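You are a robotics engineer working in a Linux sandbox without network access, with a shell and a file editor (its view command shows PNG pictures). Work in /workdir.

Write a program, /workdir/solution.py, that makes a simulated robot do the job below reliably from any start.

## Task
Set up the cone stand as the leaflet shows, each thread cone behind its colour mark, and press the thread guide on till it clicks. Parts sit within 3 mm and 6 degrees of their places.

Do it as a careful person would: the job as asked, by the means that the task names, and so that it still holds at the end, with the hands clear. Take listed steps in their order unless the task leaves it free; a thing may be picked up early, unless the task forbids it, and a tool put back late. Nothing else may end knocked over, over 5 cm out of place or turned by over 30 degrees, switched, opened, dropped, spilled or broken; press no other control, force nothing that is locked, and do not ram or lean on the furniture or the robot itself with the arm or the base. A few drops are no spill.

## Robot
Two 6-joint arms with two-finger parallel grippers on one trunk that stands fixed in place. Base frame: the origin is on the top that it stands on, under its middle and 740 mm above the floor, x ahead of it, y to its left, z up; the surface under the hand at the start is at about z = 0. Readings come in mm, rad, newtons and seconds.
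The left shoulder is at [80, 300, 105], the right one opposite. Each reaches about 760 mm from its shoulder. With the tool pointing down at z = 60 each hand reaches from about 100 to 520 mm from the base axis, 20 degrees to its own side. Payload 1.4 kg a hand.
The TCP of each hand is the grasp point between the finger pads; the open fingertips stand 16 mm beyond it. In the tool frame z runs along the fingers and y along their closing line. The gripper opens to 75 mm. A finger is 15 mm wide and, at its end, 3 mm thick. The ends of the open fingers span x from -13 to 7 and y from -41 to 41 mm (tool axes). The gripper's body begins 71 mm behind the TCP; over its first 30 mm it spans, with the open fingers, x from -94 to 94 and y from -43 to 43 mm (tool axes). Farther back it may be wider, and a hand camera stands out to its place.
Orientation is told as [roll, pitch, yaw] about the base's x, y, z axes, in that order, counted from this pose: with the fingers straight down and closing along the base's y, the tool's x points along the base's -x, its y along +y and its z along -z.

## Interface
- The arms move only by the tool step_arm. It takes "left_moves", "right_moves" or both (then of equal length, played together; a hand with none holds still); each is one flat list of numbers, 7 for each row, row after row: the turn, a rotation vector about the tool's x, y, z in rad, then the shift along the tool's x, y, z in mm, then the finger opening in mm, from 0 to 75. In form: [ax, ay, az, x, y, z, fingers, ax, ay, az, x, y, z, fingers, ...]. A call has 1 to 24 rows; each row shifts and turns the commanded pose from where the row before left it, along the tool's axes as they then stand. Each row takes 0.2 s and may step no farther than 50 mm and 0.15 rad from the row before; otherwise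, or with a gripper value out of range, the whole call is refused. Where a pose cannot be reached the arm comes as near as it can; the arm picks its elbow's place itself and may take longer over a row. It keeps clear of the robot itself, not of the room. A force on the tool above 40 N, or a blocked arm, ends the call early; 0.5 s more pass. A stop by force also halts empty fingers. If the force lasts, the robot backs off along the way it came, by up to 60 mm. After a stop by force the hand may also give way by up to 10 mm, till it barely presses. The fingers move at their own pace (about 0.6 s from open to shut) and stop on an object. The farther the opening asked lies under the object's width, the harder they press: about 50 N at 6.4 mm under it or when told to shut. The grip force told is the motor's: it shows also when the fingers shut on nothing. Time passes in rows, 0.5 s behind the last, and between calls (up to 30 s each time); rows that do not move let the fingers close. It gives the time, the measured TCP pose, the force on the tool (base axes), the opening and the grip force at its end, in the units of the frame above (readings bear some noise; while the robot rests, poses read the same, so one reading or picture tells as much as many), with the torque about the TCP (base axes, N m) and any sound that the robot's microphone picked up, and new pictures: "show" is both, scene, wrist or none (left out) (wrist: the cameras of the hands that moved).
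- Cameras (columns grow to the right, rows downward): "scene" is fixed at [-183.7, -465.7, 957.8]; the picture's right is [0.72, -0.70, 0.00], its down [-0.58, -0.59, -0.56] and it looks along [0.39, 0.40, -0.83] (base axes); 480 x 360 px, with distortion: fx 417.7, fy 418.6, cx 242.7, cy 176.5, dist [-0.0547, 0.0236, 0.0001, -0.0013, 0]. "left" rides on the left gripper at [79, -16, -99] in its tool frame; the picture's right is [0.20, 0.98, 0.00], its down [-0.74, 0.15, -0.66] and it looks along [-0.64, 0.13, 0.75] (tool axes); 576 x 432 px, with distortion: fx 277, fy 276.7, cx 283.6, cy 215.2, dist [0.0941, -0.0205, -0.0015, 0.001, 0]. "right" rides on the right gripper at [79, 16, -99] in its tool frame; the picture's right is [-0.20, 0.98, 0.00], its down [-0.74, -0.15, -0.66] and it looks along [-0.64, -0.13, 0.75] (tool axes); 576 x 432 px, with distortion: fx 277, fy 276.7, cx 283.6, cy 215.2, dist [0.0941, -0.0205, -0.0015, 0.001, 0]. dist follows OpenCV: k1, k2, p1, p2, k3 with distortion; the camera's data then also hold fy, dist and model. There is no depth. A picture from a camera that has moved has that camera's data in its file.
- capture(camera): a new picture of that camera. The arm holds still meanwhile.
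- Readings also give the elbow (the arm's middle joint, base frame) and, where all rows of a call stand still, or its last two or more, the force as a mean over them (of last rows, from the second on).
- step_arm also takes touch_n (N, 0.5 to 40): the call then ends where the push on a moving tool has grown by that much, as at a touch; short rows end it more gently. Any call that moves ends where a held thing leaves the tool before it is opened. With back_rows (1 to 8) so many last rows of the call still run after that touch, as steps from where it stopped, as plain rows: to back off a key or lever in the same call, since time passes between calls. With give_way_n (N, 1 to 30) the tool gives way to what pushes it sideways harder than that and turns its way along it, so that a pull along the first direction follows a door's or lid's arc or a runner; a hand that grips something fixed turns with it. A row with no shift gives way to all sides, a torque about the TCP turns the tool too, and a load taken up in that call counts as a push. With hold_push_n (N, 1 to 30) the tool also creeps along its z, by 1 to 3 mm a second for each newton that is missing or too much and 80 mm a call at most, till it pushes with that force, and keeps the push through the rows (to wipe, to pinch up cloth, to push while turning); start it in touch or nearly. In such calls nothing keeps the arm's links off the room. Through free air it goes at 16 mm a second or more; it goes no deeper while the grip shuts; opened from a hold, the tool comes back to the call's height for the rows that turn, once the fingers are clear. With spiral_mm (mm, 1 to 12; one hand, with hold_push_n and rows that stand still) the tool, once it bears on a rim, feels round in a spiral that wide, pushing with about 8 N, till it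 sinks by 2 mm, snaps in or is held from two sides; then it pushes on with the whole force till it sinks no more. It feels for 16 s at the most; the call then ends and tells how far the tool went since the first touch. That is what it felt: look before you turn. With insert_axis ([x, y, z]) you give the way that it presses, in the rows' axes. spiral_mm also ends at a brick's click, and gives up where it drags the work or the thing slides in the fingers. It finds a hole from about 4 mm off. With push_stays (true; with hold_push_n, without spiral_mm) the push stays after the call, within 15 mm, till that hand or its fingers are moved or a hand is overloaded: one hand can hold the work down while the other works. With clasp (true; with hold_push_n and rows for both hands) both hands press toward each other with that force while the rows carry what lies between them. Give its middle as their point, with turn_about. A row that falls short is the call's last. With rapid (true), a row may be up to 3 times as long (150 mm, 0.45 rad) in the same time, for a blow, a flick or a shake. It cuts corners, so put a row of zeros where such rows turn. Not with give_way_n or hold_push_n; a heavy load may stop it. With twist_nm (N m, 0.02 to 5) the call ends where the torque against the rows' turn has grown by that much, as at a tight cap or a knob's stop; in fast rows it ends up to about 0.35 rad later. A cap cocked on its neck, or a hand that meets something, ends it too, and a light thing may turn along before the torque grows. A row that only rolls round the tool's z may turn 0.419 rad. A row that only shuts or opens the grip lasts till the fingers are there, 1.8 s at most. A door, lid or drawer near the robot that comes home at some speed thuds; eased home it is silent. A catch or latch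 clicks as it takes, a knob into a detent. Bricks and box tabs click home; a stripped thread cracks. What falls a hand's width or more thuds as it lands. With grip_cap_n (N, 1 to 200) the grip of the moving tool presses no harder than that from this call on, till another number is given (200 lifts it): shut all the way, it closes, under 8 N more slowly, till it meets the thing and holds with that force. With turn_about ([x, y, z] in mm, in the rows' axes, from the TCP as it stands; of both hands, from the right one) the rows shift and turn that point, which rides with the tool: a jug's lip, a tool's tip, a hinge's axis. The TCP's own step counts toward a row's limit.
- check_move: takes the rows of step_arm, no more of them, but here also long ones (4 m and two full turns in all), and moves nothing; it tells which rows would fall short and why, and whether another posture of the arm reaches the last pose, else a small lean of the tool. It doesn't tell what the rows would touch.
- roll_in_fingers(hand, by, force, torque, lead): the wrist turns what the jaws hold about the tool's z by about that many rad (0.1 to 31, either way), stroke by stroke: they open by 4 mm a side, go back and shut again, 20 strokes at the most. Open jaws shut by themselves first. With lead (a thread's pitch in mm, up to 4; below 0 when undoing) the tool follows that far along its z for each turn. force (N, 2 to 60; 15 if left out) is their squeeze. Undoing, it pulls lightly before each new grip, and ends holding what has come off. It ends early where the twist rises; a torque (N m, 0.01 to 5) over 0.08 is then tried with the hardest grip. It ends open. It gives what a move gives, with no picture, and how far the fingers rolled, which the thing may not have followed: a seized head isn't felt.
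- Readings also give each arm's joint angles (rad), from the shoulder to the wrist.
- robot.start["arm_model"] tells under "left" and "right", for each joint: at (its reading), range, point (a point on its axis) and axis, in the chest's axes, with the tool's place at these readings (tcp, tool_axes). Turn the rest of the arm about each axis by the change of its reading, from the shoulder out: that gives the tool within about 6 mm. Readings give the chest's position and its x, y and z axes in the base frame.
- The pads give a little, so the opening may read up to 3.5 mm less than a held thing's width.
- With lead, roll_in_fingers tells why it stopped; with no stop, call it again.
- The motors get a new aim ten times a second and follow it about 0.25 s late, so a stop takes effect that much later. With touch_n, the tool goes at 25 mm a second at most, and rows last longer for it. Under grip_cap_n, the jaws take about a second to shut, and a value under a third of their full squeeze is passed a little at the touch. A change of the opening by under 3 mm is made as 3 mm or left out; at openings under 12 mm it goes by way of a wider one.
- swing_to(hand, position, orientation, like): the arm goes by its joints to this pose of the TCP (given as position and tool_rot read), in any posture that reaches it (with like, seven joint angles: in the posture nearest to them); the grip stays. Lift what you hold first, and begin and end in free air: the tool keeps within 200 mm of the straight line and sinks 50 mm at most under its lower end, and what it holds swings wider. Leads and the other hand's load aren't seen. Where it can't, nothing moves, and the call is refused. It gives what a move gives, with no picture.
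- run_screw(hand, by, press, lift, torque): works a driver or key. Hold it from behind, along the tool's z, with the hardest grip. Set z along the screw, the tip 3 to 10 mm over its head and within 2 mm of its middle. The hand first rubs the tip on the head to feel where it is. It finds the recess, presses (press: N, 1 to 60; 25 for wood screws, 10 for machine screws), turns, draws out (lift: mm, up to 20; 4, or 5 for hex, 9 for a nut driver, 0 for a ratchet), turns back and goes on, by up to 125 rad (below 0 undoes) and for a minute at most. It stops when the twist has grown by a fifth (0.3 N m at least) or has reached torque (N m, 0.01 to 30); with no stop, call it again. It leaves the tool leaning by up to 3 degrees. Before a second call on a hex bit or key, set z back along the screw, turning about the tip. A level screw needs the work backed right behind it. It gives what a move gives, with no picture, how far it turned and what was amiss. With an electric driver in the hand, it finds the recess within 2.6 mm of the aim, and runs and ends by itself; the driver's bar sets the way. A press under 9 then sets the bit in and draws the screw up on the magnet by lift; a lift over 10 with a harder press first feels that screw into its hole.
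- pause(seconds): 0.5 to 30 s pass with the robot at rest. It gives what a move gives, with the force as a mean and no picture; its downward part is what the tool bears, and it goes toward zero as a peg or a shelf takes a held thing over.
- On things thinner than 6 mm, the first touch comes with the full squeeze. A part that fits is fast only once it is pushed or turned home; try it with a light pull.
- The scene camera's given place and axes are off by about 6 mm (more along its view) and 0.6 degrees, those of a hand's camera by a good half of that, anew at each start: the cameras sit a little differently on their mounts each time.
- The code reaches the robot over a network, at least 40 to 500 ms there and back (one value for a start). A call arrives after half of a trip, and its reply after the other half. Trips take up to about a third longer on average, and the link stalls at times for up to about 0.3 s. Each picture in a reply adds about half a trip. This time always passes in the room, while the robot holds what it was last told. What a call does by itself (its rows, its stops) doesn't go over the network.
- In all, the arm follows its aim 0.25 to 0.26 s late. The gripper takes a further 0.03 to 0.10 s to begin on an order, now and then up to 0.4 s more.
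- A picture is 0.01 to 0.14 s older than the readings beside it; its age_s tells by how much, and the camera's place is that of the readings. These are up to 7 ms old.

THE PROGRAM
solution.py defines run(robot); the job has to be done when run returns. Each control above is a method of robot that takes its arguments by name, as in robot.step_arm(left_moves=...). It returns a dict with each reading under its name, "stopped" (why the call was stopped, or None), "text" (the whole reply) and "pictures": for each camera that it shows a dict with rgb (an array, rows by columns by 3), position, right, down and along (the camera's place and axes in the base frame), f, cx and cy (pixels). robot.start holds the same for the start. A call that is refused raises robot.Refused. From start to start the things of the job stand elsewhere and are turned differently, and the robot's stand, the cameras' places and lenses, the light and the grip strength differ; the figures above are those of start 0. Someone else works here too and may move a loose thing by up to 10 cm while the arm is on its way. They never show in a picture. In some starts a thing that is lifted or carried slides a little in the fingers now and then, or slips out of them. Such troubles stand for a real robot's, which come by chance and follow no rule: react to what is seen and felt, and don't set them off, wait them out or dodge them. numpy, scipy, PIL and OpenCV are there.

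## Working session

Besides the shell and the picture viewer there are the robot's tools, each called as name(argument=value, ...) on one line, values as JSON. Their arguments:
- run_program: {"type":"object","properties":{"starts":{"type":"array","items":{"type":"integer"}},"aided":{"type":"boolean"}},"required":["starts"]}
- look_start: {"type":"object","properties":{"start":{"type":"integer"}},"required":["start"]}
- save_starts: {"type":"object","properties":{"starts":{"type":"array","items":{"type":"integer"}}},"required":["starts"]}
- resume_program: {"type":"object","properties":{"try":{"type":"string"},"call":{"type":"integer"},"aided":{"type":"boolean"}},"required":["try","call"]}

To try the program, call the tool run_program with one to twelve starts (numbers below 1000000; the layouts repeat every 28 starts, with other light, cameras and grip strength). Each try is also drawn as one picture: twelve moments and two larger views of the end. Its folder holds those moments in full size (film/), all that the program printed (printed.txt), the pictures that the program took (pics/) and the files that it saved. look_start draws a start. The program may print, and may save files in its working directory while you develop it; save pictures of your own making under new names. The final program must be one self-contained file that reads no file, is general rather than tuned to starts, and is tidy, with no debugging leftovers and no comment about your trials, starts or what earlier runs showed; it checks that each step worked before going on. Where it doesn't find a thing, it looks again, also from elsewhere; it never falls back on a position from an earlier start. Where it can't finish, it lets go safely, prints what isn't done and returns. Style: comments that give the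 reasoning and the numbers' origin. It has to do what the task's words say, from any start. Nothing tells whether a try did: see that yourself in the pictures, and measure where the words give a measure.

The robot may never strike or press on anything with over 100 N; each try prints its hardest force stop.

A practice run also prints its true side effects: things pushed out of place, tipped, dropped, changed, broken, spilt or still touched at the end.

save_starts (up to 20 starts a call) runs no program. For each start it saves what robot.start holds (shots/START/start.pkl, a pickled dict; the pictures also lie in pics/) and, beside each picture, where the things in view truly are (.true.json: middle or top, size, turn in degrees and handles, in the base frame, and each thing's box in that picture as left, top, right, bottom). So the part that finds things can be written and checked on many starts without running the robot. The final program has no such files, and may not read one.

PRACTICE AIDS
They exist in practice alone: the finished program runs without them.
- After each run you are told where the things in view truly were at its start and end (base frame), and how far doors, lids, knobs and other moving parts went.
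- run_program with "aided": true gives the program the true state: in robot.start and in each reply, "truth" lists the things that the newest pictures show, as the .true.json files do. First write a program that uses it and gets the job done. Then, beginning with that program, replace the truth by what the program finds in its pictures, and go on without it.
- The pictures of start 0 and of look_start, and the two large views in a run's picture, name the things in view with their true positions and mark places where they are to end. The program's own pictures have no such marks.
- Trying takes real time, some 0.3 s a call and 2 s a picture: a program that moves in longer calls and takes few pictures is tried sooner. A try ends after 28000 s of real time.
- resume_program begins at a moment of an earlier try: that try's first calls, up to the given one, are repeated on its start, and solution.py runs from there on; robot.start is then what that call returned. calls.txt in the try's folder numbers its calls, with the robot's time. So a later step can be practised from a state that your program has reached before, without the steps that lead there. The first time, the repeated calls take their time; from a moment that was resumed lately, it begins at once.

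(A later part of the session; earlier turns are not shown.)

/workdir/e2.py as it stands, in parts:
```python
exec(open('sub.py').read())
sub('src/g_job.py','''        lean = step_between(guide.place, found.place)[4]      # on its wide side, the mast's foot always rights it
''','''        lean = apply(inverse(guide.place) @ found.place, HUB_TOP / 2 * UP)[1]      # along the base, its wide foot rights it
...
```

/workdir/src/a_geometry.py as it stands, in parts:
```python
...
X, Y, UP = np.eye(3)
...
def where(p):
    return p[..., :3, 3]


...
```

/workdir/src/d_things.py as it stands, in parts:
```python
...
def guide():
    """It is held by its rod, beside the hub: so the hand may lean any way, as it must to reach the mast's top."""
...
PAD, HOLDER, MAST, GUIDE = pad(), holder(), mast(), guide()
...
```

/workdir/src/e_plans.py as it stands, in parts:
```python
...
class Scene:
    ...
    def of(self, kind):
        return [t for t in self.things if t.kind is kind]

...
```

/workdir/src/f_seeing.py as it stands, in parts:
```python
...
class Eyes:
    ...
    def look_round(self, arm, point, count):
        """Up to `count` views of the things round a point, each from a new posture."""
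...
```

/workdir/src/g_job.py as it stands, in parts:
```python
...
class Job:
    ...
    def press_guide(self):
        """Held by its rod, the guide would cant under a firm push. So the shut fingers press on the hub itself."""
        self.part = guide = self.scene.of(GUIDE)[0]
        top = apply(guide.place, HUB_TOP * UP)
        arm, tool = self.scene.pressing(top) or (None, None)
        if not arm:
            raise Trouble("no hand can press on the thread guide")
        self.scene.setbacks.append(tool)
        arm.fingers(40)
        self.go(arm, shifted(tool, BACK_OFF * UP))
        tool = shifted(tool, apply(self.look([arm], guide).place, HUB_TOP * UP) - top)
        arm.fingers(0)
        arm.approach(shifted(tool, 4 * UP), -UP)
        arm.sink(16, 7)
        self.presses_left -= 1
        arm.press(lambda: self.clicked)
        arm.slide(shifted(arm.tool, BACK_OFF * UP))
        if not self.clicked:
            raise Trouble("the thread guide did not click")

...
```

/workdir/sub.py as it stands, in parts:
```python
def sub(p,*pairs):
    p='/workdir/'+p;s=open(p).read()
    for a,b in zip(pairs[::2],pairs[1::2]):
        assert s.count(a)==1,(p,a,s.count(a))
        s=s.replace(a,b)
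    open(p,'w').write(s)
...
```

```bash
cd /workdir && cat src/b_arm.py
```

```text
# ---------------------------------------------------------------- the arms

DOWNWARD = pose(matrix=np.diag([-1.0, 1.0, -1.0]))    # the tool pose from which roll, pitch and yaw are counted
JOINTS = [0, 1, 3, 4, 5, 6]                           # the third of the seven readings is a fixed joint
WIDE_OPEN = 75.0


def aimed(yaw, tilt):
    """A tool with a level closing line, its fingers tilted from straight down toward the heading `yaw`."""
    return about(UP, yaw) @ about(Y, -tilt) @ DOWNWARD


def finger_solids(opening):
    """Tip and root of each wedge-shaped finger, in tool axes."""
    waist = [(7.1, 7.45, -11.1), (7.1, 0, -11.1), (-28.5, 0.7, -11.1)]
    tip = np.array([(7, 0, 16), (7, 2.73, 16), (-5.1, 0, 16), (-5.1, 2.73, 16)] + waist)
    root = np.array(waist + [(7.3, 26.8, -58), (7.3, 0, -58), (-72.7, 4.7, -58)])
    return [(s + Y * opening / 2) * (1, side, 1) for side in (1, -1) for s in (tip, root)]


class Chain:
    """An arm's kinematics in closed form: a turntable, three parallel pitch joints and two crossing wrist joints.

    Points in the arm's upright plane are complex numbers (radius - i height), so a pitch is a multiplication.
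    """

    def __init__(self, model, chest):
        points = apply(chest, np.array(model["point"])[JOINTS])
        axes = unit(np.array(model["axis"])[JOINTS]) @ chest[:3, :3].T
        tool = chest @ pose(model["tcp"], Rotation.from_matrix(np.transpose(model["tool_axes"])).as_matrix())
        wrist = points[5] + axes[5] * ((points[4] - points[5]) @ axes[5])
        self.foot = points[0] * (1, 1, 0)
        ahead, nose = np.cross(axes[1], UP), np.cross(tool[:3, 2], axes[1])
        sense = np.sign((axes * [UP, axes[1], axes[1], axes[1], -nose, tool[:3, 2]]).sum(1))    # the arms are mirrored
        flat = (np.vstack([points[1:4], wrist]) - self.foot) @ (ahead - 1j * UP)
        self.shoulder, self.upper, self.fore = flat[0], abs(flat[1] - flat[0]), abs(flat[2] - flat[1])
        self.hand = (flat[3] - flat[2]) / (unit(nose) @ (ahead - 1j * UP))
        self.wrist = apply(inverse(tool), wrist)
        self.limits = np.sort(sense * (np.array(model["range"]).T - model["at"])[:, JOINTS], 0) + self.angles(tool)
        self.limits[0, 2] = 0.3    # a straighter elbow adds no reach worth having and can't be steered finely

    def frames(self, q):
        """Poses of the upper arm, forearm, wrist motor and tool."""
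        frame = about(UP, q[..., 0], self.foot)
        frames = []
        for k, link in enumerate((self.shoulder, self.upper, self.fore)):
            frame = frame @ about(Y, q[..., k + 1], (link.real, 0, -link.imag))
            frames.append(frame)
        frame = frame @ about(-X, q[..., 4], (self.hand.real, 0, -self.hand.imag)) @ about(-UP, q[..., 5])
        return frames + [frame @ DOWNWARD @ pose(-self.wrist)]

    def tool(self, q):
        return self.frames(q)[3]

    def outreach(self, q):
        """How far out the wrist is from the turntable's axis."""
        links = np.exp(1j * np.cumsum(q[..., 1:4], -1)) @ (self.upper, self.fore, self.hand)
        return (self.shoulder + links).real

    def angles(self, tool):
        """Joint angles with the elbow up; out of reach, the elbow comes out straight, which is past its limit."""
        w = apply(tool, self.wrist) - self.foot
        heading = np.arctan2(w[..., 1], w[..., 0])
        m = about(UP, -heading) @ tool @ DOWNWARD
        pitch = np.arctan2(m[..., 0, 2], m[..., 2, 2])
        span = norm(w[..., :2]) - 1j * w[..., 2] - self.shoulder - self.hand * np.exp(1j * pitch)
        elbow = np.arccos(np.clip((abs(span) ** 2 - self.upper ** 2 - self.fore ** 2)
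                                  / (2 * self.upper * self.fore), -1, 1))
        shoulder = np.angle(span) - np.angle(self.upper + self.fore * np.exp(1j * elbow))
        return np.stack([heading, shoulder, elbow, pitch - shoulder - elbow, np.arcsin(np.clip(m[..., 1, 2], -1, 1)),
                         -np.arctan2(m[..., 1, 0], m[..., 1, 1])], -1)


# The palm with its racks, the wrist behind it and the camera with its stalk; all but the racks are grown by 4 mm.
def palm_solids(sign):
    camera = grid((62, 100), (-20 - 16 * sign, 20 - 16 * sign), (-124, -81))
    stalk = np.vstack([camera[camera[:, 2] < -100], grid((-30,), (-12, 12), (-150, -118))])
    return [grid((-99, 10), (-52, 52), (-58, -90)), lathe((36, -90), (36, -200), count=8) - 44 * X, camera, stalk]


LINKS = [grid((115, 295), (-40, 40), (-35, 35)), grid((-35, 280), (-35, 35), (-35, 55)),
         np.vstack([grid((-35, 60), (-38, 38), (35,)), grid((-35, 104), (-38, 38), (-45, -110))])]
HAND_MASS = np.array([-40.0, 0, -100])     # about the middle of the gripper's body

# The robot's own guard keeps a hand farther from the trunk than their shapes would. To check_move it answers as if
# balls round the fingers, palm and camera had to stay out of rods: the beam between the arms and each arm's foot.
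GUARDED = np.array([(-21, 0, -26, 53), (-41, 0, -69, 71), (85, 0, -104, 22)], float)       # middle and radius
TRUNK = [((-8, -380, 13), (-8, 380, 13), 51)] + [((45, y, 0), (45, y, 88), 78) for y in (-300, 300)]     # ends and radius

# What an arm's readings may be off by (standard deviations): joint zeros, sag of four joints for 300 mm of lever,
# the arm's footing, and the camera's mount once that is measured against the fingers.
ERROR_SIZES = np.r_[[3 * DEG] * 6, [0.5 * DEG] * 4, [0.3 * DEG] * 3, [2.0] * 3, [0.2 * DEG] * 3, [0.6] * 3]
STIFFNESS = np.array([80, 80, 80, 10, 10, 10]) * 1000.0    # of the joints, N mm / rad, from lag against force
FINGERTIP = np.array([7.0, 0, 16])         # the lowest corner of fingers that tilt forward
PINCH = np.array([2.0, 0, 10])             # about where the fingers meet the parts
FIRM_PUSH, HARDEST_PUSH = 30, 36           # push fits take up to 30 N, and the arm stops itself at 40
DEAD_BAND = 7.0                            # by how much a command may turn back before the tool follows
TOUCH = 10.0                               # friction alone seldom shows as that much in a slow, straight move
ROW_MM, ROW_RAD = 35.0, 0.12               # well inside the longest row allowed


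class Arm:
    """One arm. All poses that go in and out are true poses, as far as `errors` tells them from the readings."""

    def __init__(self, robot, side):
        start = robot.start
        self.robot, self.side, self.sign = robot, side, 1 if side == "left" else -1
        self.chain = Chain(start["arm_model"][side], pose(start["chest position"], np.transpose(start["chest axes"])))
        self.palm = palm_solids(self.sign)
        self.errors = np.zeros(len(ERROR_SIZES))
        self.opening = WIDE_OPEN
        self.load, self.grip = None, None       # the thing held, and how
        self.heard = ""
        self.note(start)
        self.mount = self.given_mount = inverse(self.reading) @ camera_of(start["pictures"][side])
        self.mount_support = 0.5                # a fit of the fingers must be better than this to count

    def note(self, reply):
        angles = reply[self.side + "_tool_rot"]
        self.reading = pose(reply[self.side + "_position"], Rotation.from_euler("xyz", angles).as_matrix()) @ DOWNWARD
        self.width, self.reply = reply[self.side + "_opening"], reply
        self.heard += str(reply.get("heard", ""))
        return reply

    @property
    def holding(self):
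        return self.width > 1.5 and self.reply[self.side + "_gripper_force"] > 1

    def slack(self, q, errors):
        """True minus read joint angles."""
        frames = self.chain.frames(q)
        mass = apply(frames[3], HAND_MASS)
        pivots = [(where(f), f[..., :3, 1]) for f in frames[:3]]
        pivots.append((apply(frames[3], self.chain.wrist), frames[2][..., :3, 0]))
        levers = np.stack([np.cross(mass - point, axis)[..., 2] for point, axis in pivots], -1)
        result = np.zeros_like(q) + errors[:6]
        result[..., 1:5] += errors[6:10] * levers / 300
        return result

    def footing(self, errors):
        return nudged(pose(self.chain.foot), errors[10:16]) @ pose(-self.chain.foot)

    def true_angles(self, reading, errors):
        q = self.chain.angles(reading)
        return q + self.slack(q, errors)

    def true_camera(self, reading, errors):
        return self.footing(errors) @ self.chain.tool(self.true_angles(reading, errors)) @ nudged(self.mount, errors[16:])

    @property
    def q(self):
        return self.true_angles(self.reading, self.errors)

    @property
    def tool(self):
        return self.tool_at(self.q)

    @property
    def camera(self):
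        return self.true_camera(self.reading, self.errors)

    def tool_at(self, q):
        return self.footing(self.errors) @ self.chain.tool(q)

    def angles_for(self, tool):
        return self.chain.angles(inverse(self.footing(self.errors)) @ tool)

    def berth(self, q):
        """How far the hand is from where the robot's own guard would stop it; that is good to some 12 mm."""
        balls = apply(self.chain.tool(q - self.errors[:6]), GUARDED[:, :3])
        return np.min([norm(balls - balls.clip(a, b)) - radius - GUARDED[:, 3] for a, b, radius in TRUNK], (0, -1))

    def room(self, q):
        """How far the joints stay from their limits, both as they are and as they are read.

        Being well into the guard counts as a limit too. So does a wrist within 55 mm of the turntable's axis: past
        it, the arm may come out turned about.
        """
        low, high = self.chain.limits + np.sort([np.zeros(6), self.errors[:6]], 0)[::-1]
        nearness = np.minimum(self.berth(q) + 20, self.chain.outreach(q) - 55) / self.chain.fore
        return np.minimum(np.minimum(q - low, high - q).min(-1), nearness)

    def strain(self, tool, margin=0.025):
        """A cost for the posture at these tool poses; infinite where they are out of reach."""
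        q = self.angles_for(tool)
        room = self.room(q)
        cost = np.maximum(0, 1 - room / 0.2) ** 2 + 4 * np.maximum(0, 1 - room / 0.07) ** 2
        cost += 0.2 * q[..., 4] ** 2 + 0.05 * q[..., 5] ** 2 + np.maximum(0, -2 - self.berth(q)) / 2
        return np.where(room > margin, cost, np.inf)

    def drawn_in(self, heading, radius):
        """A tool pose over the table's things, close to the arm's foot, from which the camera sees them well."""
        return about(UP, heading, self.chain.foot) @ shifted(aimed(0, 17 * DEG), (radius, 0, 125 + 0.35 * radius))

    def bodies(self, q, opening=None, loaded=True):
        """The solids of the fingers, hand, links and load, at these joint angles."""
        frames = [self.footing(self.errors) @ f for f in self.chain.frames(q)]
        hand = finger_solids(self.width if opening is None else opening) + self.palm
        if loaded and self.load:
            hand = hand + [apply(inverse(self.grip.tool), s) for s in self.load.kind.solids]
        return [apply(frames[3], s) for s in hand] + [apply(f, s) for f, s in zip(frames, LINKS)]

    def load_gap(self, q):
        """How far the load stays from the arm's own upper arm and forearm."""
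        frames = self.chain.frames(q)
        load = frames[3] @ inverse(self.grip.tool)
        return np.min([Obstacles([link]).gap([apply(inverse(frame) @ load, s) for s in self.load.kind.solids])
                       for frame, link in zip(frames, LINKS[:2])], 0)

    def steps_along(self, path):
        """Rows through these joint angles.

        They are steps from the present reading. So whatever the soft joints lag behind their command is kept, and
        each move makes up for what the one before fell short.
        """
        read = path - self.slack(path - self.errors[:6], self.errors)
        poses = np.concatenate([self.reading[None], self.chain.tool(read)])
        steps = []
        for a, b in zip(poses, poses[1:]):
            step = step_between(a, b)
            part = np.concatenate([a[None], between(a, b, int(max(norm(step[:3]) / ROW_RAD, norm(step[3:]) / ROW_MM)) + 1)])
            steps += list(step_between(part[:-1], part[1:]))
        return steps

    def play(self, steps, **options):
        """Sends steps as rows; returns why they were stopped, if they were."""
        for first in range(0, len(steps), 24):
            rows = [float(v) for step in steps[first:first + 24] for v in (*step, self.opening)]
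            if self.note(self.robot.step_arm(**{self.side + "_moves": rows}, **options))["stopped"]:
                break
        return self.reply["stopped"]

    def follow(self, path, **options):
        """Goes through these joint angles; tells whether a touch that was asked for ended that early."""
        for _ in range(12):
            stopped = self.play(self.steps_along(path), **options)
            if not stopped or (options and "left the tool" not in stopped):
                return bool(stopped)
            # Felt that gives way is at times taken for lost. Then the fingers still press on it.
            if "left the tool" not in stopped or not self.holding:
                break
            path = path[norm(path - self.q).argmin():]
        raise Trouble(f"the {self.side} arm {stopped}")

    def slide(self, goal, pace=12.0, **options):
        """Goes straight to a tool pose, `pace` mm a row."""
        step = step_between(self.tool, goal)
        count = int((norm(step[3:]) + 150 * norm(step[:3])) / pace) + 1
        return self.follow(self.angles_for(between(self.tool, goal, count)), **options)

    def approach(self, goal, way, within=1.0):
        """Comes to a tool pose along the direction `way`; returns how far short of it the hand was held up.

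        A joint at rest sticks and then jumps, but one that keeps going one way keeps a steady lag. So the rest of
        the way is halved again and again, and each step makes up for the one before.
        """
        lost = 0.0
        for _ in range(10):
            miss = where(goal) - where(self.tool)
            rest = miss @ way
            if rest < -2 or (rest < 1.5 and norm(miss - rest * way) < within):
                break
            aim = shifted(goal, -max(0, rest / 2 - 2) * way)
            stopped = self.slide(aim, 3.5, touch_n=TOUCH)
            lost += DEAD_BAND if stopped else (where(aim) - where(self.tool)) @ way
            if lost > 1.9 * DEAD_BAND:
                return (where(goal) - where(self.tool)) @ way
        return 0.0

    def sink(self, depth, force=TOUCH):
        """Goes straight down from where the tool is, till it bears on something.

        Returns how far the command has then gone ahead of the tool, which a flat hand's soft wrist may let grow to
        centimetres. A stop at a touch takes that back by itself.
        """
        goal, ahead = where(self.tool)[2] - depth, 0.0
        for _ in range(12):       # friction may hold the tool back or pass for a touch, but not twice at one place
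            before = where(self.tool)
            stopped = self.slide(shifted(self.tool, (goal - before[2]) * UP), 4.0, touch_n=force)
            moved, rest = where(self.tool) - before, where(self.tool)[2] - goal
            ahead = 0.0 if stopped else ahead + rest
            if -moved[2] < max(2, norm(moved[:2])) or rest < 4:      # a hand that is held up also swerves
                break
        return ahead

    def yielding(self, q):
        """How far each joint gives way, for each newton with which the fingertips press straight down."""
        heights = apply(self.tool_at(q[..., None, :] + 1e-4 * np.eye(7, 6, -1)), FINGERTIP)[..., 2]
        return (heights[..., :1] - heights[..., 1:]) / 1e-4 / STIFFNESS

    def press(self, done):
        """Presses down on what the fingertips touch, 3 N more at a time, till done() holds; then eases off.

        A command that merely went down would also push sideways, since the wrist is softer than the arm. So each
        joint's command goes ahead by just what that joint will give way.
        """
        ramp = self.chain.tool(self.chain.angles(self.reading) + np.outer(np.arange(HARDEST_PUSH + 1), self.yielding(self.q)))
        for level in range(3, HARDEST_PUSH + 1, 3):
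            if self.play(step_between(ramp[level - 3:level], ramp[level - 2:level + 1])):
                raise Trouble(f"the {self.side} arm {self.reply['stopped']}")
            force = np.array(self.reply[self.side + "_force"])
            if done() or force[2] > HARDEST_PUSH - 3 or force[2] < 0.6 * level - 4 or norm(force[:2]) > 8:
                break
        self.play(step_between(ramp[level:0:-1], ramp[level - 1::-1]))

    def fingers(self, opening, **options):
        self.opening = float(min(opening, WIDE_OPEN))
        self.play([np.zeros(6)] * 3, **options)


def camera_of(picture):
    axes = np.transpose([picture["right"], picture["down"], picture["along"]])
    return pose(picture["position"], Rotation.from_matrix(axes).as_matrix())
```

```bash
cd /workdir && cat src/e_plans.py
```

```text
# ---------------------------------------------------------------- planning

BACK_OFF = 55.0      # the open hand comes and goes along its fingers by this much
LIFT = 35.0          # takes any part off its peg or out of its socket (26 mm at most)
HOVER = 24.0         # a part waits this far over the tip of its seat to be measured
SUNK = 2.5           # flat supports count as this much lower, since fingertips must come close to them
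ROOMY = 20.0         # the gap wanted on the way between places


class Scene:
    """The arms and all things known, with the questions of where a hand may go."""

    def __init__(self, arms):
        self.arms, self.things = arms, []
        self.stand = None         # the base, once it is found
        self.stand_found = True   # whether it was in its place when last looked for
        self.floor = 0.0          # the level up to which things may reach that are not known, or have been moved
        self.mast_in_tray = True  # till a hand has taken it
        self.mast_foot = None     # where the mast's lower end was last known to be
        self.walls = []
        self.setbacks = []        # tool poses at which something went wrong; others are preferred
        self.random = np.random.default_rng(0)

    def of(self, kind):
        return [t for t in self.things if t.kind is kind]

    def update(self):
        """Mounted parts go with the base, and held ones with their hand."""
        for thing in self.things:
            if thing.seat is not None:
                thing.place = self.stand.place @ thing.seat
        for arm in self.arms:
            if arm.load:
                arm.load.place = arm.tool @ inverse(arm.grip.tool)
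        for thing in self.of(MAST):
            self.mast_foot = where(thing.place)

    def loose(self):
        return [t for t in self.things if all(t is not arm.load for arm in self.arms)]

    def assembly(self):
        """The base and those mounted parts whose outlines help to locate it. Under the guide, the mast may lean."""
        mounted = [t for t in self.things if t.seat is not None]
        topped = any(t.kind is GUIDE for t in mounted)
        return [self.stand] + [t for t in mounted if t.kind.look != "dark" and not (topped and t.kind is MAST)]

    def other(self, arm):
        return self.arms[arm is self.arms[0]]

    def fixtures(self, without=()):
        """The things, the arms' feet, and the pole of the scene camera between them."""
        solids = [lathe((50, 0), (50, 700), count=8) - 20 * X]
        solids += [lathe((55, 0), (55, 140), count=8) + arm.chain.foot for arm in self.arms]
        for thing in self.loose():
            if thing not in without:
                solids += [s - SUNK * UP * (k < thing.kind.flat) for k, s in enumerate(thing.solids())]
        return solids

    def obstacles(self, arm=None, without=(), also=()):
        """What a hand must keep clear of. Given an arm, the other arm is among it, as it stands and as in `also`.

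        The robot's own guard wants a wider berth between its arms than their shapes do.
        """
        limbs = [b[0] for b in self.other(arm).bodies(self.other(arm).q[None])] if arm else []
        return Obstacles(self.fixtures(without) + self.walls + [block(3000, 3000, -100, -SUNK)], [*limbs, *also])

    def gaps(self, arm, q, obstacles):
        """For each posture, the gap to the obstacles and the height over what may stand unknown on the table."""
        bodies = arm.bodies(q)
        gap = np.minimum(obstacles.gap(bodies), arm.load_gap(q) if arm.load else FAR)
        return np.stack([gap, np.concatenate(bodies, 1)[..., 2].min(1) - self.floor], -1)

    def way(self, arm, goal):
        """Joint angles from where the arm is to `goal`, clear of everything; None if no such way is found.

        Tried are the straight way in joint space and ways bent at two points: first by raising the whole arm about
        its shoulder, then at random round the best so far.
        """
        start, obstacles = arm.q, self.obstacles(arm)
        length = norm((goal - start) * JOINT_REACH)
        t = np.linspace(0, 1, int(length / 22) + 10)
        t = 0.5 * t + 0.5 * t * t * (3 - 2 * t)         # gentler at both ends
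        bends = np.array([np.interp(t, (0, 0.22, 0.78, 1), hat) for hat in ((0, 1, 0, 0), (0, 0, 1, 0))]).T
        ends, ramp = self.gaps(arm, np.array([start, goal]), obstacles), 0.3 * length * t[:, None]
        if ends[1, 0] < -6:
            return None
        wanted = np.minimum(ROOMY, np.minimum(ends[0] + ramp, ends[1] + ramp[::-1])).ravel()
        rooms = np.minimum(0.02, arm.room(np.array([start, goal])).min() - 1e-6)
        raises = np.zeros((16, 2, 6))
        raises[..., 1] = -grid((0.0, 0.1, 0.22, 0.4), (0.0, 0.1, 0.22, 0.4))
        best, best_cost, best_short = None, np.inf, np.inf
        for attempt in range(9):
            if attempt < 2:
                trials = raises[1:] if attempt else raises[:1]
            else:
                trials = best + self.random.normal(size=(24, 2, 6)) * (0.15, 0.15, 0.2, 0.2, 0.15, 0.15) * (0.6 + attempt % 2)
            paths = start + np.outer(t, goal - start) + bends @ trials
            short = np.maximum(0, wanted - self.gaps(arm, paths.reshape(-1, 6), obstacles).reshape(len(paths), -1))
            cost = (short ** 2).sum(1) + 0.2 * norm(np.diff(paths, axis=1) * JOINT_REACH).sum(1)
            cost = cost + 1e6 * (arm.room(paths).min(1) < rooms)
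            if cost.min() < best_cost:
                k = cost.argmin()
                best, best_cost, path = trials[k], cost[k], paths[k]
                best_short = (short[k] / np.maximum(wanted, 6)).max() if best_cost < 1e6 else np.inf
            if best_short < (0.15 if attempt < 3 else 0.4):
                break
        return path[1:] if best_short < 0.6 else None

    def viewpoints(self, arm, point, distance, seen=(), through=(), also=(), across=None, steep=0.65):
        """Joint angles from which the arm's camera has a free view of a point, best first.

        The point is put into the near half of the picture, which the fingers leave free. The things in `through`
        don't count as blocking the view, and the solids in `also` are kept clear of. Preferred are postures unlike
        those in `seen`, lines of sight 60 degrees off the direction `across`, and those whose sine is at least `steep`.
        """
        heading = np.arctan2(*(point - arm.chain.foot)[1::-1])
        yaw, tilt, roll, down, aside = self.random.uniform((-110, -20, -30, 3, -38), (110, 75, 30, 22, 38), (18000, 5)).T * DEG
        stretch = self.random.uniform(-0.25, 0.85, len(yaw))       # from 0.8 to 2.3 times the distance wished for
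        tools = aimed(heading + yaw, tilt) @ about(X, roll)
        sight = unit(np.c_[np.tan(aside), -np.tan(down), np.ones(len(yaw))]) * distance * np.exp(stretch)[:, None]
        tools = shifted(tools, point - where(tools @ arm.mount @ pose(sight)))
        eyes, q = where(tools @ arm.mount), arm.angles_for(tools)
        cost = arm.strain(tools) + 3 * stretch ** 2 + 5 * aside ** 2 + 6 * (down - 18 * DEG) ** 2 + 0.1 * norm(q - arm.q)
        cost += 4 * np.maximum(0, steep - unit(eyes - point)[:, 2])
        for earlier in seen:
            cost += 2.5 * np.exp(-(norm(q - earlier) / 0.6) ** 2)
        if across is not None:
            cost += 4 * (np.abs(unit((eyes - point) * (1, 1, 0)) @ across) - 0.5) ** 2
        order = np.argsort(cost)[:np.isfinite(cost).sum()]
        other, obstacles = self.other(arm), self.obstacles(arm, also=also)
        limbs = [b[0] for b in other.bodies(other.q[None], loaded=False)]
        screens, barrier = Obstacles(self.fixtures(through) + limbs), Obstacles(limbs)
        for batch in np.array_split(order, max(1, len(order) // 100)):
            if len(batch):
                line = np.stack([eyes[batch], point + 35 * unit(eyes[batch] - point)], 1)
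                free = (self.gaps(arm, q[batch], obstacles).min(1) > ROOMY) & (screens.gap([line]) > 0)
                # A way can be bent round the other hand, but not to its far side.
                yield from (goal for goal in q[batch[free]] if barrier.gap(arm.bodies(np.linspace(arm.q, goal, 20))).min() > -10)

    def spare_places(self, thing, stances):
        """Poses on the bare table, within reach of both hands or where the part is, with room for it all round."""
        spots = np.vstack([grid(np.arange(110, 450, 30), np.arange(-330, 331, 30), (0,)), where(thing.place) * (1, 1, 0)])
        places = shifted(stances[None], spots[:, None]).reshape(-1, 4, 4)
        fixtures, solids = Obstacles(self.fixtures([thing])), [apply(places, s) for s in thing.kind.solids]
        gaps = np.minimum(fixtures.gap(solids[:1]), 2 * fixtures.gap(solids))       # a rod may reach over a tray
        return places[gaps > 14], (FAR - gaps[gaps > 14]) / FAR

    def misgivings(self, tools):
        """A cost for tool poses that are like those of earlier setbacks."""
        steps = [step_between(tool, tools) * (4, 4, 4, 0.02, 0.02, 0.02) for tool in self.setbacks]
        return sum(2 * np.exp(-norm(step) ** 2) for step in steps)

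    def route(self, thing, seat=None):
        """The next leg of the best way for a part to the pose `seat`, or else to the table; None if there is none."""
        kind = thing.kind
        yaws = about(UP, circle(12))
        usual = kind.stances[:1] if kind.round else yaws @ kind.stances[0]
        choices = [[], usual, [*usual, *(y @ s for s in kind.stances[1:] for y in yaws)]]
        if thing not in self.loose():       # if all else fails, it is put down as it hangs in the fingers
            choices.append(yaws @ shifted(thing.place, -where(thing.place) * (1, 1, 0) - np.vstack(thing.solids())[:, 2].min() * UP))
        for stances in choices:
            spare, crowding = self.spare_places(thing, np.reshape(stances, (-1, 4, 4)))
            holds = Holds(self, thing, np.concatenate([[thing.place, thing.place if seat is None else seat], spare]))
            goals = np.r_[False, seat is not None, [seat is None] * len(spare)].astype(bool)
            leg = holds.first_leg(np.r_[0, 0, RELAY_COST + crowding], goals)
            if leg and (len(stances) or leg.cost < RELAY_COST):
                break
        return leg

    def pressing(self, point):
        """The arm and tool pose that give way least when pressing down on a point with shut fingers, or None."""
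        ways = grid(circle(24), np.arange(0, 71, 5) * DEG)
        tools = pose(point) @ aimed(ways[:, 0], ways[:, 1]) @ pose(-FINGERTIP)
        raised, obstacles, options = shifted(tools, BACK_OFF * UP), self.obstacles(without=self.of(GUIDE) + self.of(MAST)), []
        for arm in self.arms:
            q = arm.angles_for(tools)
            pressed = q + (FIRM_PUSH + 2) * arm.yielding(q)
            cost = arm.strain(tools, 0.07) + arm.strain(raised) + self.misgivings(tools)
            cost += norm(where(arm.tool_at(pressed)) - where(tools)) / 50
            fine = (arm.room(pressed) > 0) & (obstacles.gap(arm.bodies(q, 0)) > 15)
            options += [(c, arm, tool) for c, tool in zip(cost[fine], tools[fine]) if np.isfinite(c)]
        return min(options, key=lambda option: option[0])[1:] if options else None

    def flanking(self, guide):
        """The best arm and tool pose with the open fingers before and behind the guide's hub, or None.

        The hand points nearly along the rod, but not quite, as its camera needs room beside that.
        """
        ways = grid(np.add.outer((0, 180), (-25, -15, 15, 25)).ravel() * DEG, np.arange(30, 71, 5) * DEG)
        tools = guide.place @ pose(HUB_TOP / 2 * UP) @ aimed(ways[:, 0], ways[:, 1])
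        stops, obstacles, options = (tools, tools @ pose(-BACK_OFF * UP)), self.obstacles(), []
        for arm in self.arms:
            gap = np.min([obstacles.gap(arm.bodies(arm.angles_for(stop), WIDE_OPEN)) for stop in stops], 0)
            cost = sum(arm.strain(stop) for stop in stops) + self.misgivings(tools) + np.abs(np.sin(ways[:, 0])) - gap.clip(0, 20) / 20
            options += [(c, arm, tool) for c, tool in zip(cost[gap > 8], tools[gap > 8]) if np.isfinite(c)]
        return min(options, key=lambda option: option[0])[1:] if options else None


Leg = namedtuple("Leg", "cost arm grip take give last")      # `take` and `give` are the tool's poses at its two ends
JOINT_REACH = np.array([400, 450, 350, 240, 170, 90])    # about how far the hand moves for a radian of each joint
RELAY_COST = 3.0                                         # as much as a grip with a very flat view


def flatness(tools):
    """A cost for the tool's tilt. Past some 30 degrees the camera's view gets flat, and a push downward makes the
    soft wrist swerve forward, which wedges a part on its spindle."""
    tilt = np.arctan2(-tools[..., 2, 0], -tools[..., 2, 2]) / DEG
    return (np.clip(tilt - 25, 0, 65) / 14) ** 2 + (np.maximum(0, 10 - tilt) / 25) ** 2


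class Holds:
    """The costs of holding a part, by [place, arm, grip, turn]. Gaps to things are costly to check and added on demand.

    Place 0 is where the part is, place 1 its seat, the others are on the table.
    """

    def __init__(self, scene, thing, places):
        kind, holders = thing.kind, [arm for arm in scene.arms if arm.load is thing]
        self.scene, self.kind, self.places = scene, kind, places
        self.grips = grips = [arm.grip for arm in holders] + kind.grips
        self.obstacles, self.checked = Obstacles(scene.fixtures([thing]) + scene.walls), set()
        self.tools = places[:, None, None] @ kind.turns @ np.array([g.tool for g in grips])[:, None]
        self.rises = np.where(np.arange(len(places)) == 1, kind.depth + HOVER, LIFT)
        self.cost = np.full((len(places), 2) + self.tools.shape[1:3], np.inf)
        # A grip never comes out quite as planned, so plans keep a reserve that the grip in hand may use up.
        self.reserve = np.arange(len(grips)) >= len(holders)
        hands = [np.vstack(finger_solids(grip.width) + palm_solids(1) + palm_solids(-1)) for grip in grips]
        lowest = np.stack([(self.tools[:, g, :, 2, :3] @ hand.T).min(-1) for g, hand in enumerate(hands)], 1)
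        table = self.narrowness(lowest + self.tools[..., 2, 3] + SUNK, self.reserve[:, None])
        for a, arm in enumerate(scene.arms):
            p, g, t = np.nonzero(np.isfinite(table))
            p, g, t = np.array([p, g, t])[:, np.isfinite(arm.strain(self.tools[p, g, t], 0))]
            tools, margins = self.tools[p, g, t], 0.015 + 0.015 * self.reserve[g]
            cost = arm.strain(tools, margins) + sum(arm.strain(stop, margins) / 2 for stop in self.stops(tools, self.rises[p]))
            awkward = np.array([grip.cost for grip in grips])[g] + kind.steep * flatness(tools)
            self.cost[p, a, g, t] = cost + table[p, g, t] + scene.misgivings(tools) + np.where(p == 1, 1.3, 0.3) * awkward
        for arm in holders:       # a part in the hand can start out only as it is held
            self.cost[0] = np.inf
            self.cost[0, scene.arms.index(arm), 0] = 0
            self.checked |= {(0, 0), (0, 1)}

    @staticmethod
    def stops(tools, rises):
        return tools @ pose(-BACK_OFF * UP), shifted(tools, np.multiply.outer(rises, UP))

    @staticmethod
    def narrowness(gap, reserve):
        """The cost of a gap. Shapes are drawn a few mm too large, and the last steps to a part are made by touch."""
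        cost = 2 * np.maximum(0, 1 - gap / 12) ** 2 + 2 * RELAY_COST * reserve * (gap < 1)
        return np.where(gap > 2 * reserve - 6, cost, np.inf)

    def check(self, p, a):
        """Adds the cost of narrow gaps at one place, for one arm; tells whether that was still to do."""
        if (p, a) in self.checked:
            return False
        self.checked.add((p, a))
        arm, cost = self.scene.arms[a], self.cost[p, a]
        for g, grip in enumerate(self.grips):
            near = np.isfinite(cost[g])
            if near.any():
                tools = self.tools[p, g, near]
                backed, raised = self.stops(tools, self.rises[p])
                swept = arm.angles_for(np.concatenate([tools, tools @ pose(-BACK_OFF / 2 * UP), backed, raised]))
                bodies = arm.bodies(swept, grip.width + self.kind.play, loaded=False)
                gap = self.obstacles.gap(bodies).reshape(4, -1).min(0)
                cost[g, near] += self.narrowness(gap, self.reserve[g])
                if p > 1:       # a place on the table is not looked at first, so the arm's own error needs room as well
                    cost[g, near] += np.maximum(0, 10 - gap)
        return True

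    def first_leg(self, tolls, goals):
        """The first leg of the cheapest chain of up to four from place 0 to one of the goals, or None."""
        while True:
            cost = self.cost.min(3).reshape(len(self.places), -1)
            rest = np.where(goals, 0, np.inf)       # the cost from each place on
            links = []
            for _ in range(4):
                arrive = cost + (rest + tolls)[:, None]
                arrive[0] = np.inf
                through = cost + arrive.min(0)
                links.append((through.argmin(1), arrive.argmin(0)))
                rest = np.where(goals, 0, through.min(1))
            if not np.isfinite(rest[0]):
                return None
            legs, p = [], 0
            for ways, ends in links[::-1]:
                if not goals[p]:
                    legs.append((p, *divmod(ways[p], len(self.grips)), ends[ways[p]]))
                    p = legs[-1][3]
            if not any([self.check(place, a) for p, a, _, end in legs for place in (p, end)]):
                _, a, g, end = legs[0]
                take, give = (self.tools[p, g, self.cost[p, a, g].argmin()] for p in (0, end))
                return Leg(rest[0], self.scene.arms[a], self.grips[g], take, give, end == 1)
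```

```bash
cd /workdir && cat sub.py build.py unused.py && python3 - <<'E'
exec(open('sub.py').read())
sub('src/g_job.py',
'''        self.part = guide = self.scene.of(GUIDE)[0]
        self.checks_left -= 1
        views = [view for arm in self.arms for view in self.eyes.look_round(arm, where(guide.place) - 60 * UP, 1)]
''',
'''        self.part, guide = None, self.scene.of(GUIDE)[0]      # having clicked, it can't have come off
        self.checks_left -= 1
        views = [view for arm in self.arms for view in self.eyes.look_round(arm, where(guide.place) - 15 * UP, 1)]
''')
E
awk 'length>128 {print FILENAME": "FNR": "length}' src/*.py; cat st4.py; cat devhooks.py | head -80
```

```text
def sub(p,*pairs):
    p='/workdir/'+p;s=open(p).read()
    for a,b in zip(pairs[::2],pairs[1::2]):
        assert s.count(a)==1,(p,a,s.count(a))
        s=s.replace(a,b)
    open(p,'w').write(s)
def cut(p,a,b,new):
    p='/workdir/'+p;s=open(p).read();i=s.index(a);j=s.index(b,i+1) if b else len(s)
    open(p,'w').write(s[:i]+new+s[j:])
import glob,sys
s=''.join(open(f).read() for f in sorted(glob.glob('/workdir/src/*.py')))
if 'final' not in sys.argv: s+=open('/workdir/devtail.py').read()
open('/workdir/solution.py','w').write(s);compile(s,'solution.py','exec');print(s.count('\n'),'lines')
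import ast,re,collections
s=open('solution.py').read();t=ast.parse(s)
defs=[]
for n in ast.walk(t):
    if isinstance(n,(ast.FunctionDef,ast.ClassDef)): defs.append((n.name,n.lineno))
    if isinstance(n,(ast.Import,ast.ImportFrom)):
        for a in n.names: defs.append((a.asname or a.name,n.lineno))
for n in t.body:
    if isinstance(n,ast.Assign):
        for m in ast.walk(n):
            if isinstance(m,ast.Name) and isinstance(m.ctx,ast.Store): defs.append((m.id,m.lineno))
use=collections.Counter()
for n in ast.walk(t):
    if isinstance(n,ast.Name) and isinstance(n.ctx,ast.Load): use[n.id]+=1
    if isinstance(n,ast.Attribute) and isinstance(n.ctx,ast.Load): use[n.attr]+=1
print('unused',[(d,l) for d,l in defs if not use[d]])
at={(n.attr) for n in ast.walk(t) if isinstance(n,ast.Attribute) and isinstance(n.ctx,ast.Store)}
print('attrs',[a for a in at if not use[a]])
for f in ast.walk(t):
    if isinstance(f,ast.FunctionDef):
        st={n.id for n in ast.walk(f) if isinstance(n,ast.Name) and isinstance(n.ctx,ast.Store)}|{a.arg for a in f.args.args}
        ld={n.id for n in ast.walk(f) if isinstance(n,ast.Name) and isinstance(n.ctx,ast.Load)}
        if st-ld-{'_','self'}: print(f.name,f.lineno,st-ld-{'_','self'})
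import builtins
allst={n.id for n in ast.walk(t) if isinstance(n,ast.Name) and isinstance(n.ctx,ast.Store)}|{d for d,_ in defs}|{a.arg for n in ast.walk(t) if isinstance(n,ast.arguments) for a in n.args+n.kwonlyargs+[x for x in (n.vararg,n.kwarg) if x]}|{n.name for n in ast.walk(t) if isinstance(n,ast.ExceptHandler)}
print('undefined',{n.id for n in ast.walk(t) if isinstance(n,ast.Name) and isinstance(n.ctx,ast.Load)}-allst-set(dir(builtins)))
src/c_vision.py: 165: 130
src/c_vision.py: 262: 131
src/d_things.py: 165: 131
src/d_things.py: 221: 130
src/e_plans.py: 140: 129
src/e_plans.py: 162: 133
src/e_plans.py: 196: 135
src/g_job.py: 237: 132
exec(open('ml.py').read())
import re
_L=L
def L(*a): pass
data=[]
for run in sorted(glob.glob('/workdir/runs/%s_start*'%sys.argv[1])):
    log=open(run+'/dev.log').read().split('press #')[-1]
    for t,n in re.findall(r'TRUTH before y ([-0-9.]+).*?see #(\d+) v\d base',log,re.S): data.append((run+'/meas/%03d.pkl'%int(n),float(t)))
priors={'loose':spread(4,3),'tight':spread((1,.5,1),(.7,3,.5)),'mid':spread(1,(1,3,1)),'tight2':spread((.7,.4,.7),(.5,2.5,.3))}
res=[]
for f,t in data:
    row=[]
    for name,p in priors.items():
        job,views,th=load(f);g=th[-1];job.eyes.expected=lambda thing,arm:Thing(thing.kind,thing.place,p)
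        try: found=job.eyes.measure(views,g,True);d=inverse(g.place)@found.place;row+=[apply(d,13*UP)[1],found.support]
        except Trouble: row+=[np.nan,0]
    res.append([t]+row);_L(tag(f),t,np.array(row[::2]),np.array(row[1::2]),where(d))
r=np.array(res);e=r[:,1::2]-np.where(r[:,:1]>2,3.7,0);np.set_printoptions(precision=2);_L(list(priors),np.nanmean(e,0),np.nanstd(e,0),np.nanmax(abs(e),0),np.isnan(e).sum(0))
def _cal(r,t,self,view,landmark,seen):
    if _CFG.get('cal') or self.cuts: L('cal #%d %s'%(_R[0].n,view.arm.side[0]),brief(seen),'-> cost %.0f'%self.cost,self.cuts or '',where(landmark.place).round(1),'%.1fs'%t)
    self.n=getattr(self,'n',0)+1;_CFG['calinfo']='%d sightings cost %.0f'%(self.n,self.cost)
after(Calibration,'add',_cal)
after(Eyes,'sight',lambda r,t,self,view,kind,*a:None if r or kind.round else L('no sight #%d'%_R[0].n,kind.name,'%.1fs'%t))
after(Scene,'way',lambda r,t,self,arm,goal:L('  way',arm.side,'none' if r is None else len(r),'%.1fs'%t) if r is None or t>4 else None)
after(Eyes,'survey',lambda r,t,self:L('survey #%d'%_R[0].n,_CFG['calinfo'],'mounts',*['%.2f'%a.mount_support for a in self.scene.arms],*[a.errors[:6]/DEG for a in self.scene.arms]))
def _stock(r,t,self,views,*a):
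    L('stock #%d %d views %.0fs missing'%(_R[0].n,len(views),t),[k.name for k in r])
    L('   ','; '.join('%s %s l%.0f'%(t.kind.name.replace('thread ','').replace('cone h','h').replace('felt ',''),apply(t.place,t.kind.middle).round().astype(int),lean_of(t.place)/DEG)+(' s%.2f'%t.support if t.support else '') for t in self.scene.things if t.seat is None))
after(Eyes,'take_stock',_stock)
after(Eyes,'confirm',lambda r,t,self,views,thing:None if r else L('  GONE',thing.kind.name,where(thing.place).round(),brief(_LAST[0][1][0])))
_measure=Eyes.measure;_LAST=[None]
def measure(self,views,thing,with_stand=False):
    self.scene.update();before=[t.place for t in [self.scene.stand]*with_stand+[thing]];tag='';_LAST[0]=None;_LAST[1:]=[]
    try: r=_measure(self,views,thing,with_stand);_LAST[0]=r.made;return r
    except Trouble: tag=' FAIL';raise
    finally:
        vs,out,others=_LAST[0];out=[out[0]]*with_stand+[out[-1]];tag+=' SLIPFIT'*(len(_LAST)>2)
        L('  see #%d v%d'%(_R[0].n,len(views)),' | '.join('%s d%s %.1fdeg s%.2f n%d'%(t.kind.name.split()[-1],(where(t.place)-where(b)).round(1),norm(step_between(b,t.place)[:3])/DEG,t.support,t.count) for t,b in zip(out,before)),
          'rel %s %s'%((lambda d:(where(d).round(1),(d[:2,2]/DEG).round(1)))(inverse(out[0].place)@out[1].place)) if len(out)==2 else 'at %s'%where(out[0].place).round(1),tag)
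        if _CFG.get('draw'): show(out[-1])
Eyes.measure=measure
_fit2=fit
def fit(views,things,others=(),*a,**k):
    out=_fit2(views,things,others,*a,**k);_LAST[0]=out[0].made;_LAST[1:]=_LAST[1:3]+[1];return out
after(Job,'set_down',lambda r,t,self,arm,tool:L('  set down #%d'%_R[0].n,where(tool).round()))
def _tilt(tool): return np.degrees(np.arccos(-tool[2,2]))
after(Job,'choose',lambda r,t,self,things:None if not things else L('  NO ROUTE',[x.kind.name for x in things][:3]) if r is None else L('== #%d %.0fs'%(_R[0].n,max(a.reply['clock'] for a in self.arms)),r[0].kind.name,where(r[0].place).round(),'->',where(r[1].offset),r[2].arm.side,'cost %.1f'%r[2].cost,'tilt %.0f'%_tilt(r[2].take),'' if r[2].last else 'RELAY %s'%where(r[2].give).round(),'%.1fs'%t))
after(Arm,'approach',lambda r,t,self,goal,*a:L('  appr #%d short %.1f'%(_R[0].n,r),'miss',(where(self.tool)-where(goal)).round(1),(step_between(goal,self.tool)[:3]/DEG).round(1),'F',self.reply[self.side+'_force']))
after(Arm,'sink',lambda r,t,self,depth,*a,**k:L('  sink #%d ahead %.1f of %.1f'%(_R[0].n,r,depth),'F',self.reply[self.side+'_force']))
after(Arm,'fingers',lambda r,t,self,o,**k:L('  grip #%d'%_R[0].n,self.width,self.reply[self.side+'_gripper_force']) if k else None)
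after(Job,'post_watcher',lambda r,t,self,*a:L('  watcher',r,'%.1fs'%t))
after(Job,'enter',lambda r,t,self,*a:None if r else L('  NOT ENTERED'))
after(Eyes,'fills',lambda r,t,self,views,thing:None if r else L('  NOT FILLED',thing.kind.name))
after(Arm,'press',lambda r,t,self,*a:L('  press #%d'%_R[0].n,self.heard))
def print(*a,**k):
    import builtins
    if 'file' in k: return builtins.print(*a,**k)
    if _LOG[0]: L('!! #%d'%_R[0].n,*a)
    if not isinstance(_R[0],Replayer) and a[0]!='Setback:': builtins.print(*a)
def _kinds(job): return {k.name:k for k in [PAD,HOLDER,MAST,GUIDE,TRAY,CONE_TRAY,REST,LEAFLET,*CONES.values(),base(job.colours)]}
def snapshot(job):
    sc=job.scene
    d=dict(start={k:v for k,v in _CFG['start'].items() if k!='pictures'},colours=job.colours,walls=sc.walls,setbacks=sc.setbacks,floor=sc.floor,mit=sc.mast_in_tray,things=[(t.kind.name,t.place,t.seat) for t in sc.things],
      arms=[dict({k:getattr(a,k) for k in('errors','mount','given_mount','mount_support','opening','reading','width','reply')},load=sc.things.index(a.load) if a.load else None,grip=a.grip and a.grip.__dict__) for a in job.arms])
    for a in d['arms']: a['reply']={k:v for k,v in a['reply'].items() if k!='pictures'}
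    _os.makedirs('snap',exist_ok=True);_pk.dump(d,open('snap/%d.pkl'%_R[0].n,'wb'))
def restore(robot,path):
    d=_pk.load(open(path,'rb'));_CFG['start']=d['start'];real=robot.start;mm=Eyes.measure_mount;Eyes.measure_mount=lambda *a:None
    robot.start=dict(d['start'],pictures={s:dict(position=(0,0,0),right=X,down=Y,along=UP) for s in('left','right')});job=Job(robot);robot.start=real;Eyes.measure_mount=mm
    sc=job.scene;job.colours=d['colours'];sc.walls=d['walls'];sc.floor=d['floor'];sc.setbacks=d.get('setbacks',[]);sc.mast_in_tray=d.get('mit',any(n=='mast' and s is None and lean_of(p)<.05 and p[2,3]<14 for n,p,s in d['things']));K=_kinds(job)
    for n,p,s in d['things']: t=Thing(K[n],p);t.seat=s;sc.things.append(t)
    sc.stand=[t for t in sc.things if t.kind.name=='base'][0]
    for a,x in zip(job.arms,d['arms']):
        a.__dict__.update(x);a.load=None if x['load'] is None else sc.things[x['load']]
        if x['grip']: a.grip=Grip.__new__(Grip);a.grip.__dict__.update(x['grip'])
    return job
_advance=Job.advance
class Enough(BaseException): pass
def advance(self):
    if not isinstance(_R[0],Replayer): snapshot(self)
    _CFG['count']=_CFG.get('count',0)+1
    if _CFG['count']>_CFG.get('limit',999): raise Enough
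    _advance(self)
Job.advance=advance
_regain=Job.regain
def regain(self):
    if _CFG.pop('fresh',0): return
    _CFG['troubles']=_CFG.get('troubles',0)+1
    if _CFG['troubles']>_CFG.get('most',6): raise Enough
    _regain(self)
Job.regain=regain
_press=Job.press_guide
def press_guide(self):
    if not isinstance(_R[0],Replayer): snapshot(self)
    _press(self)
Job.press_guide=press_guide
def devrun(robot):
    global Job
```

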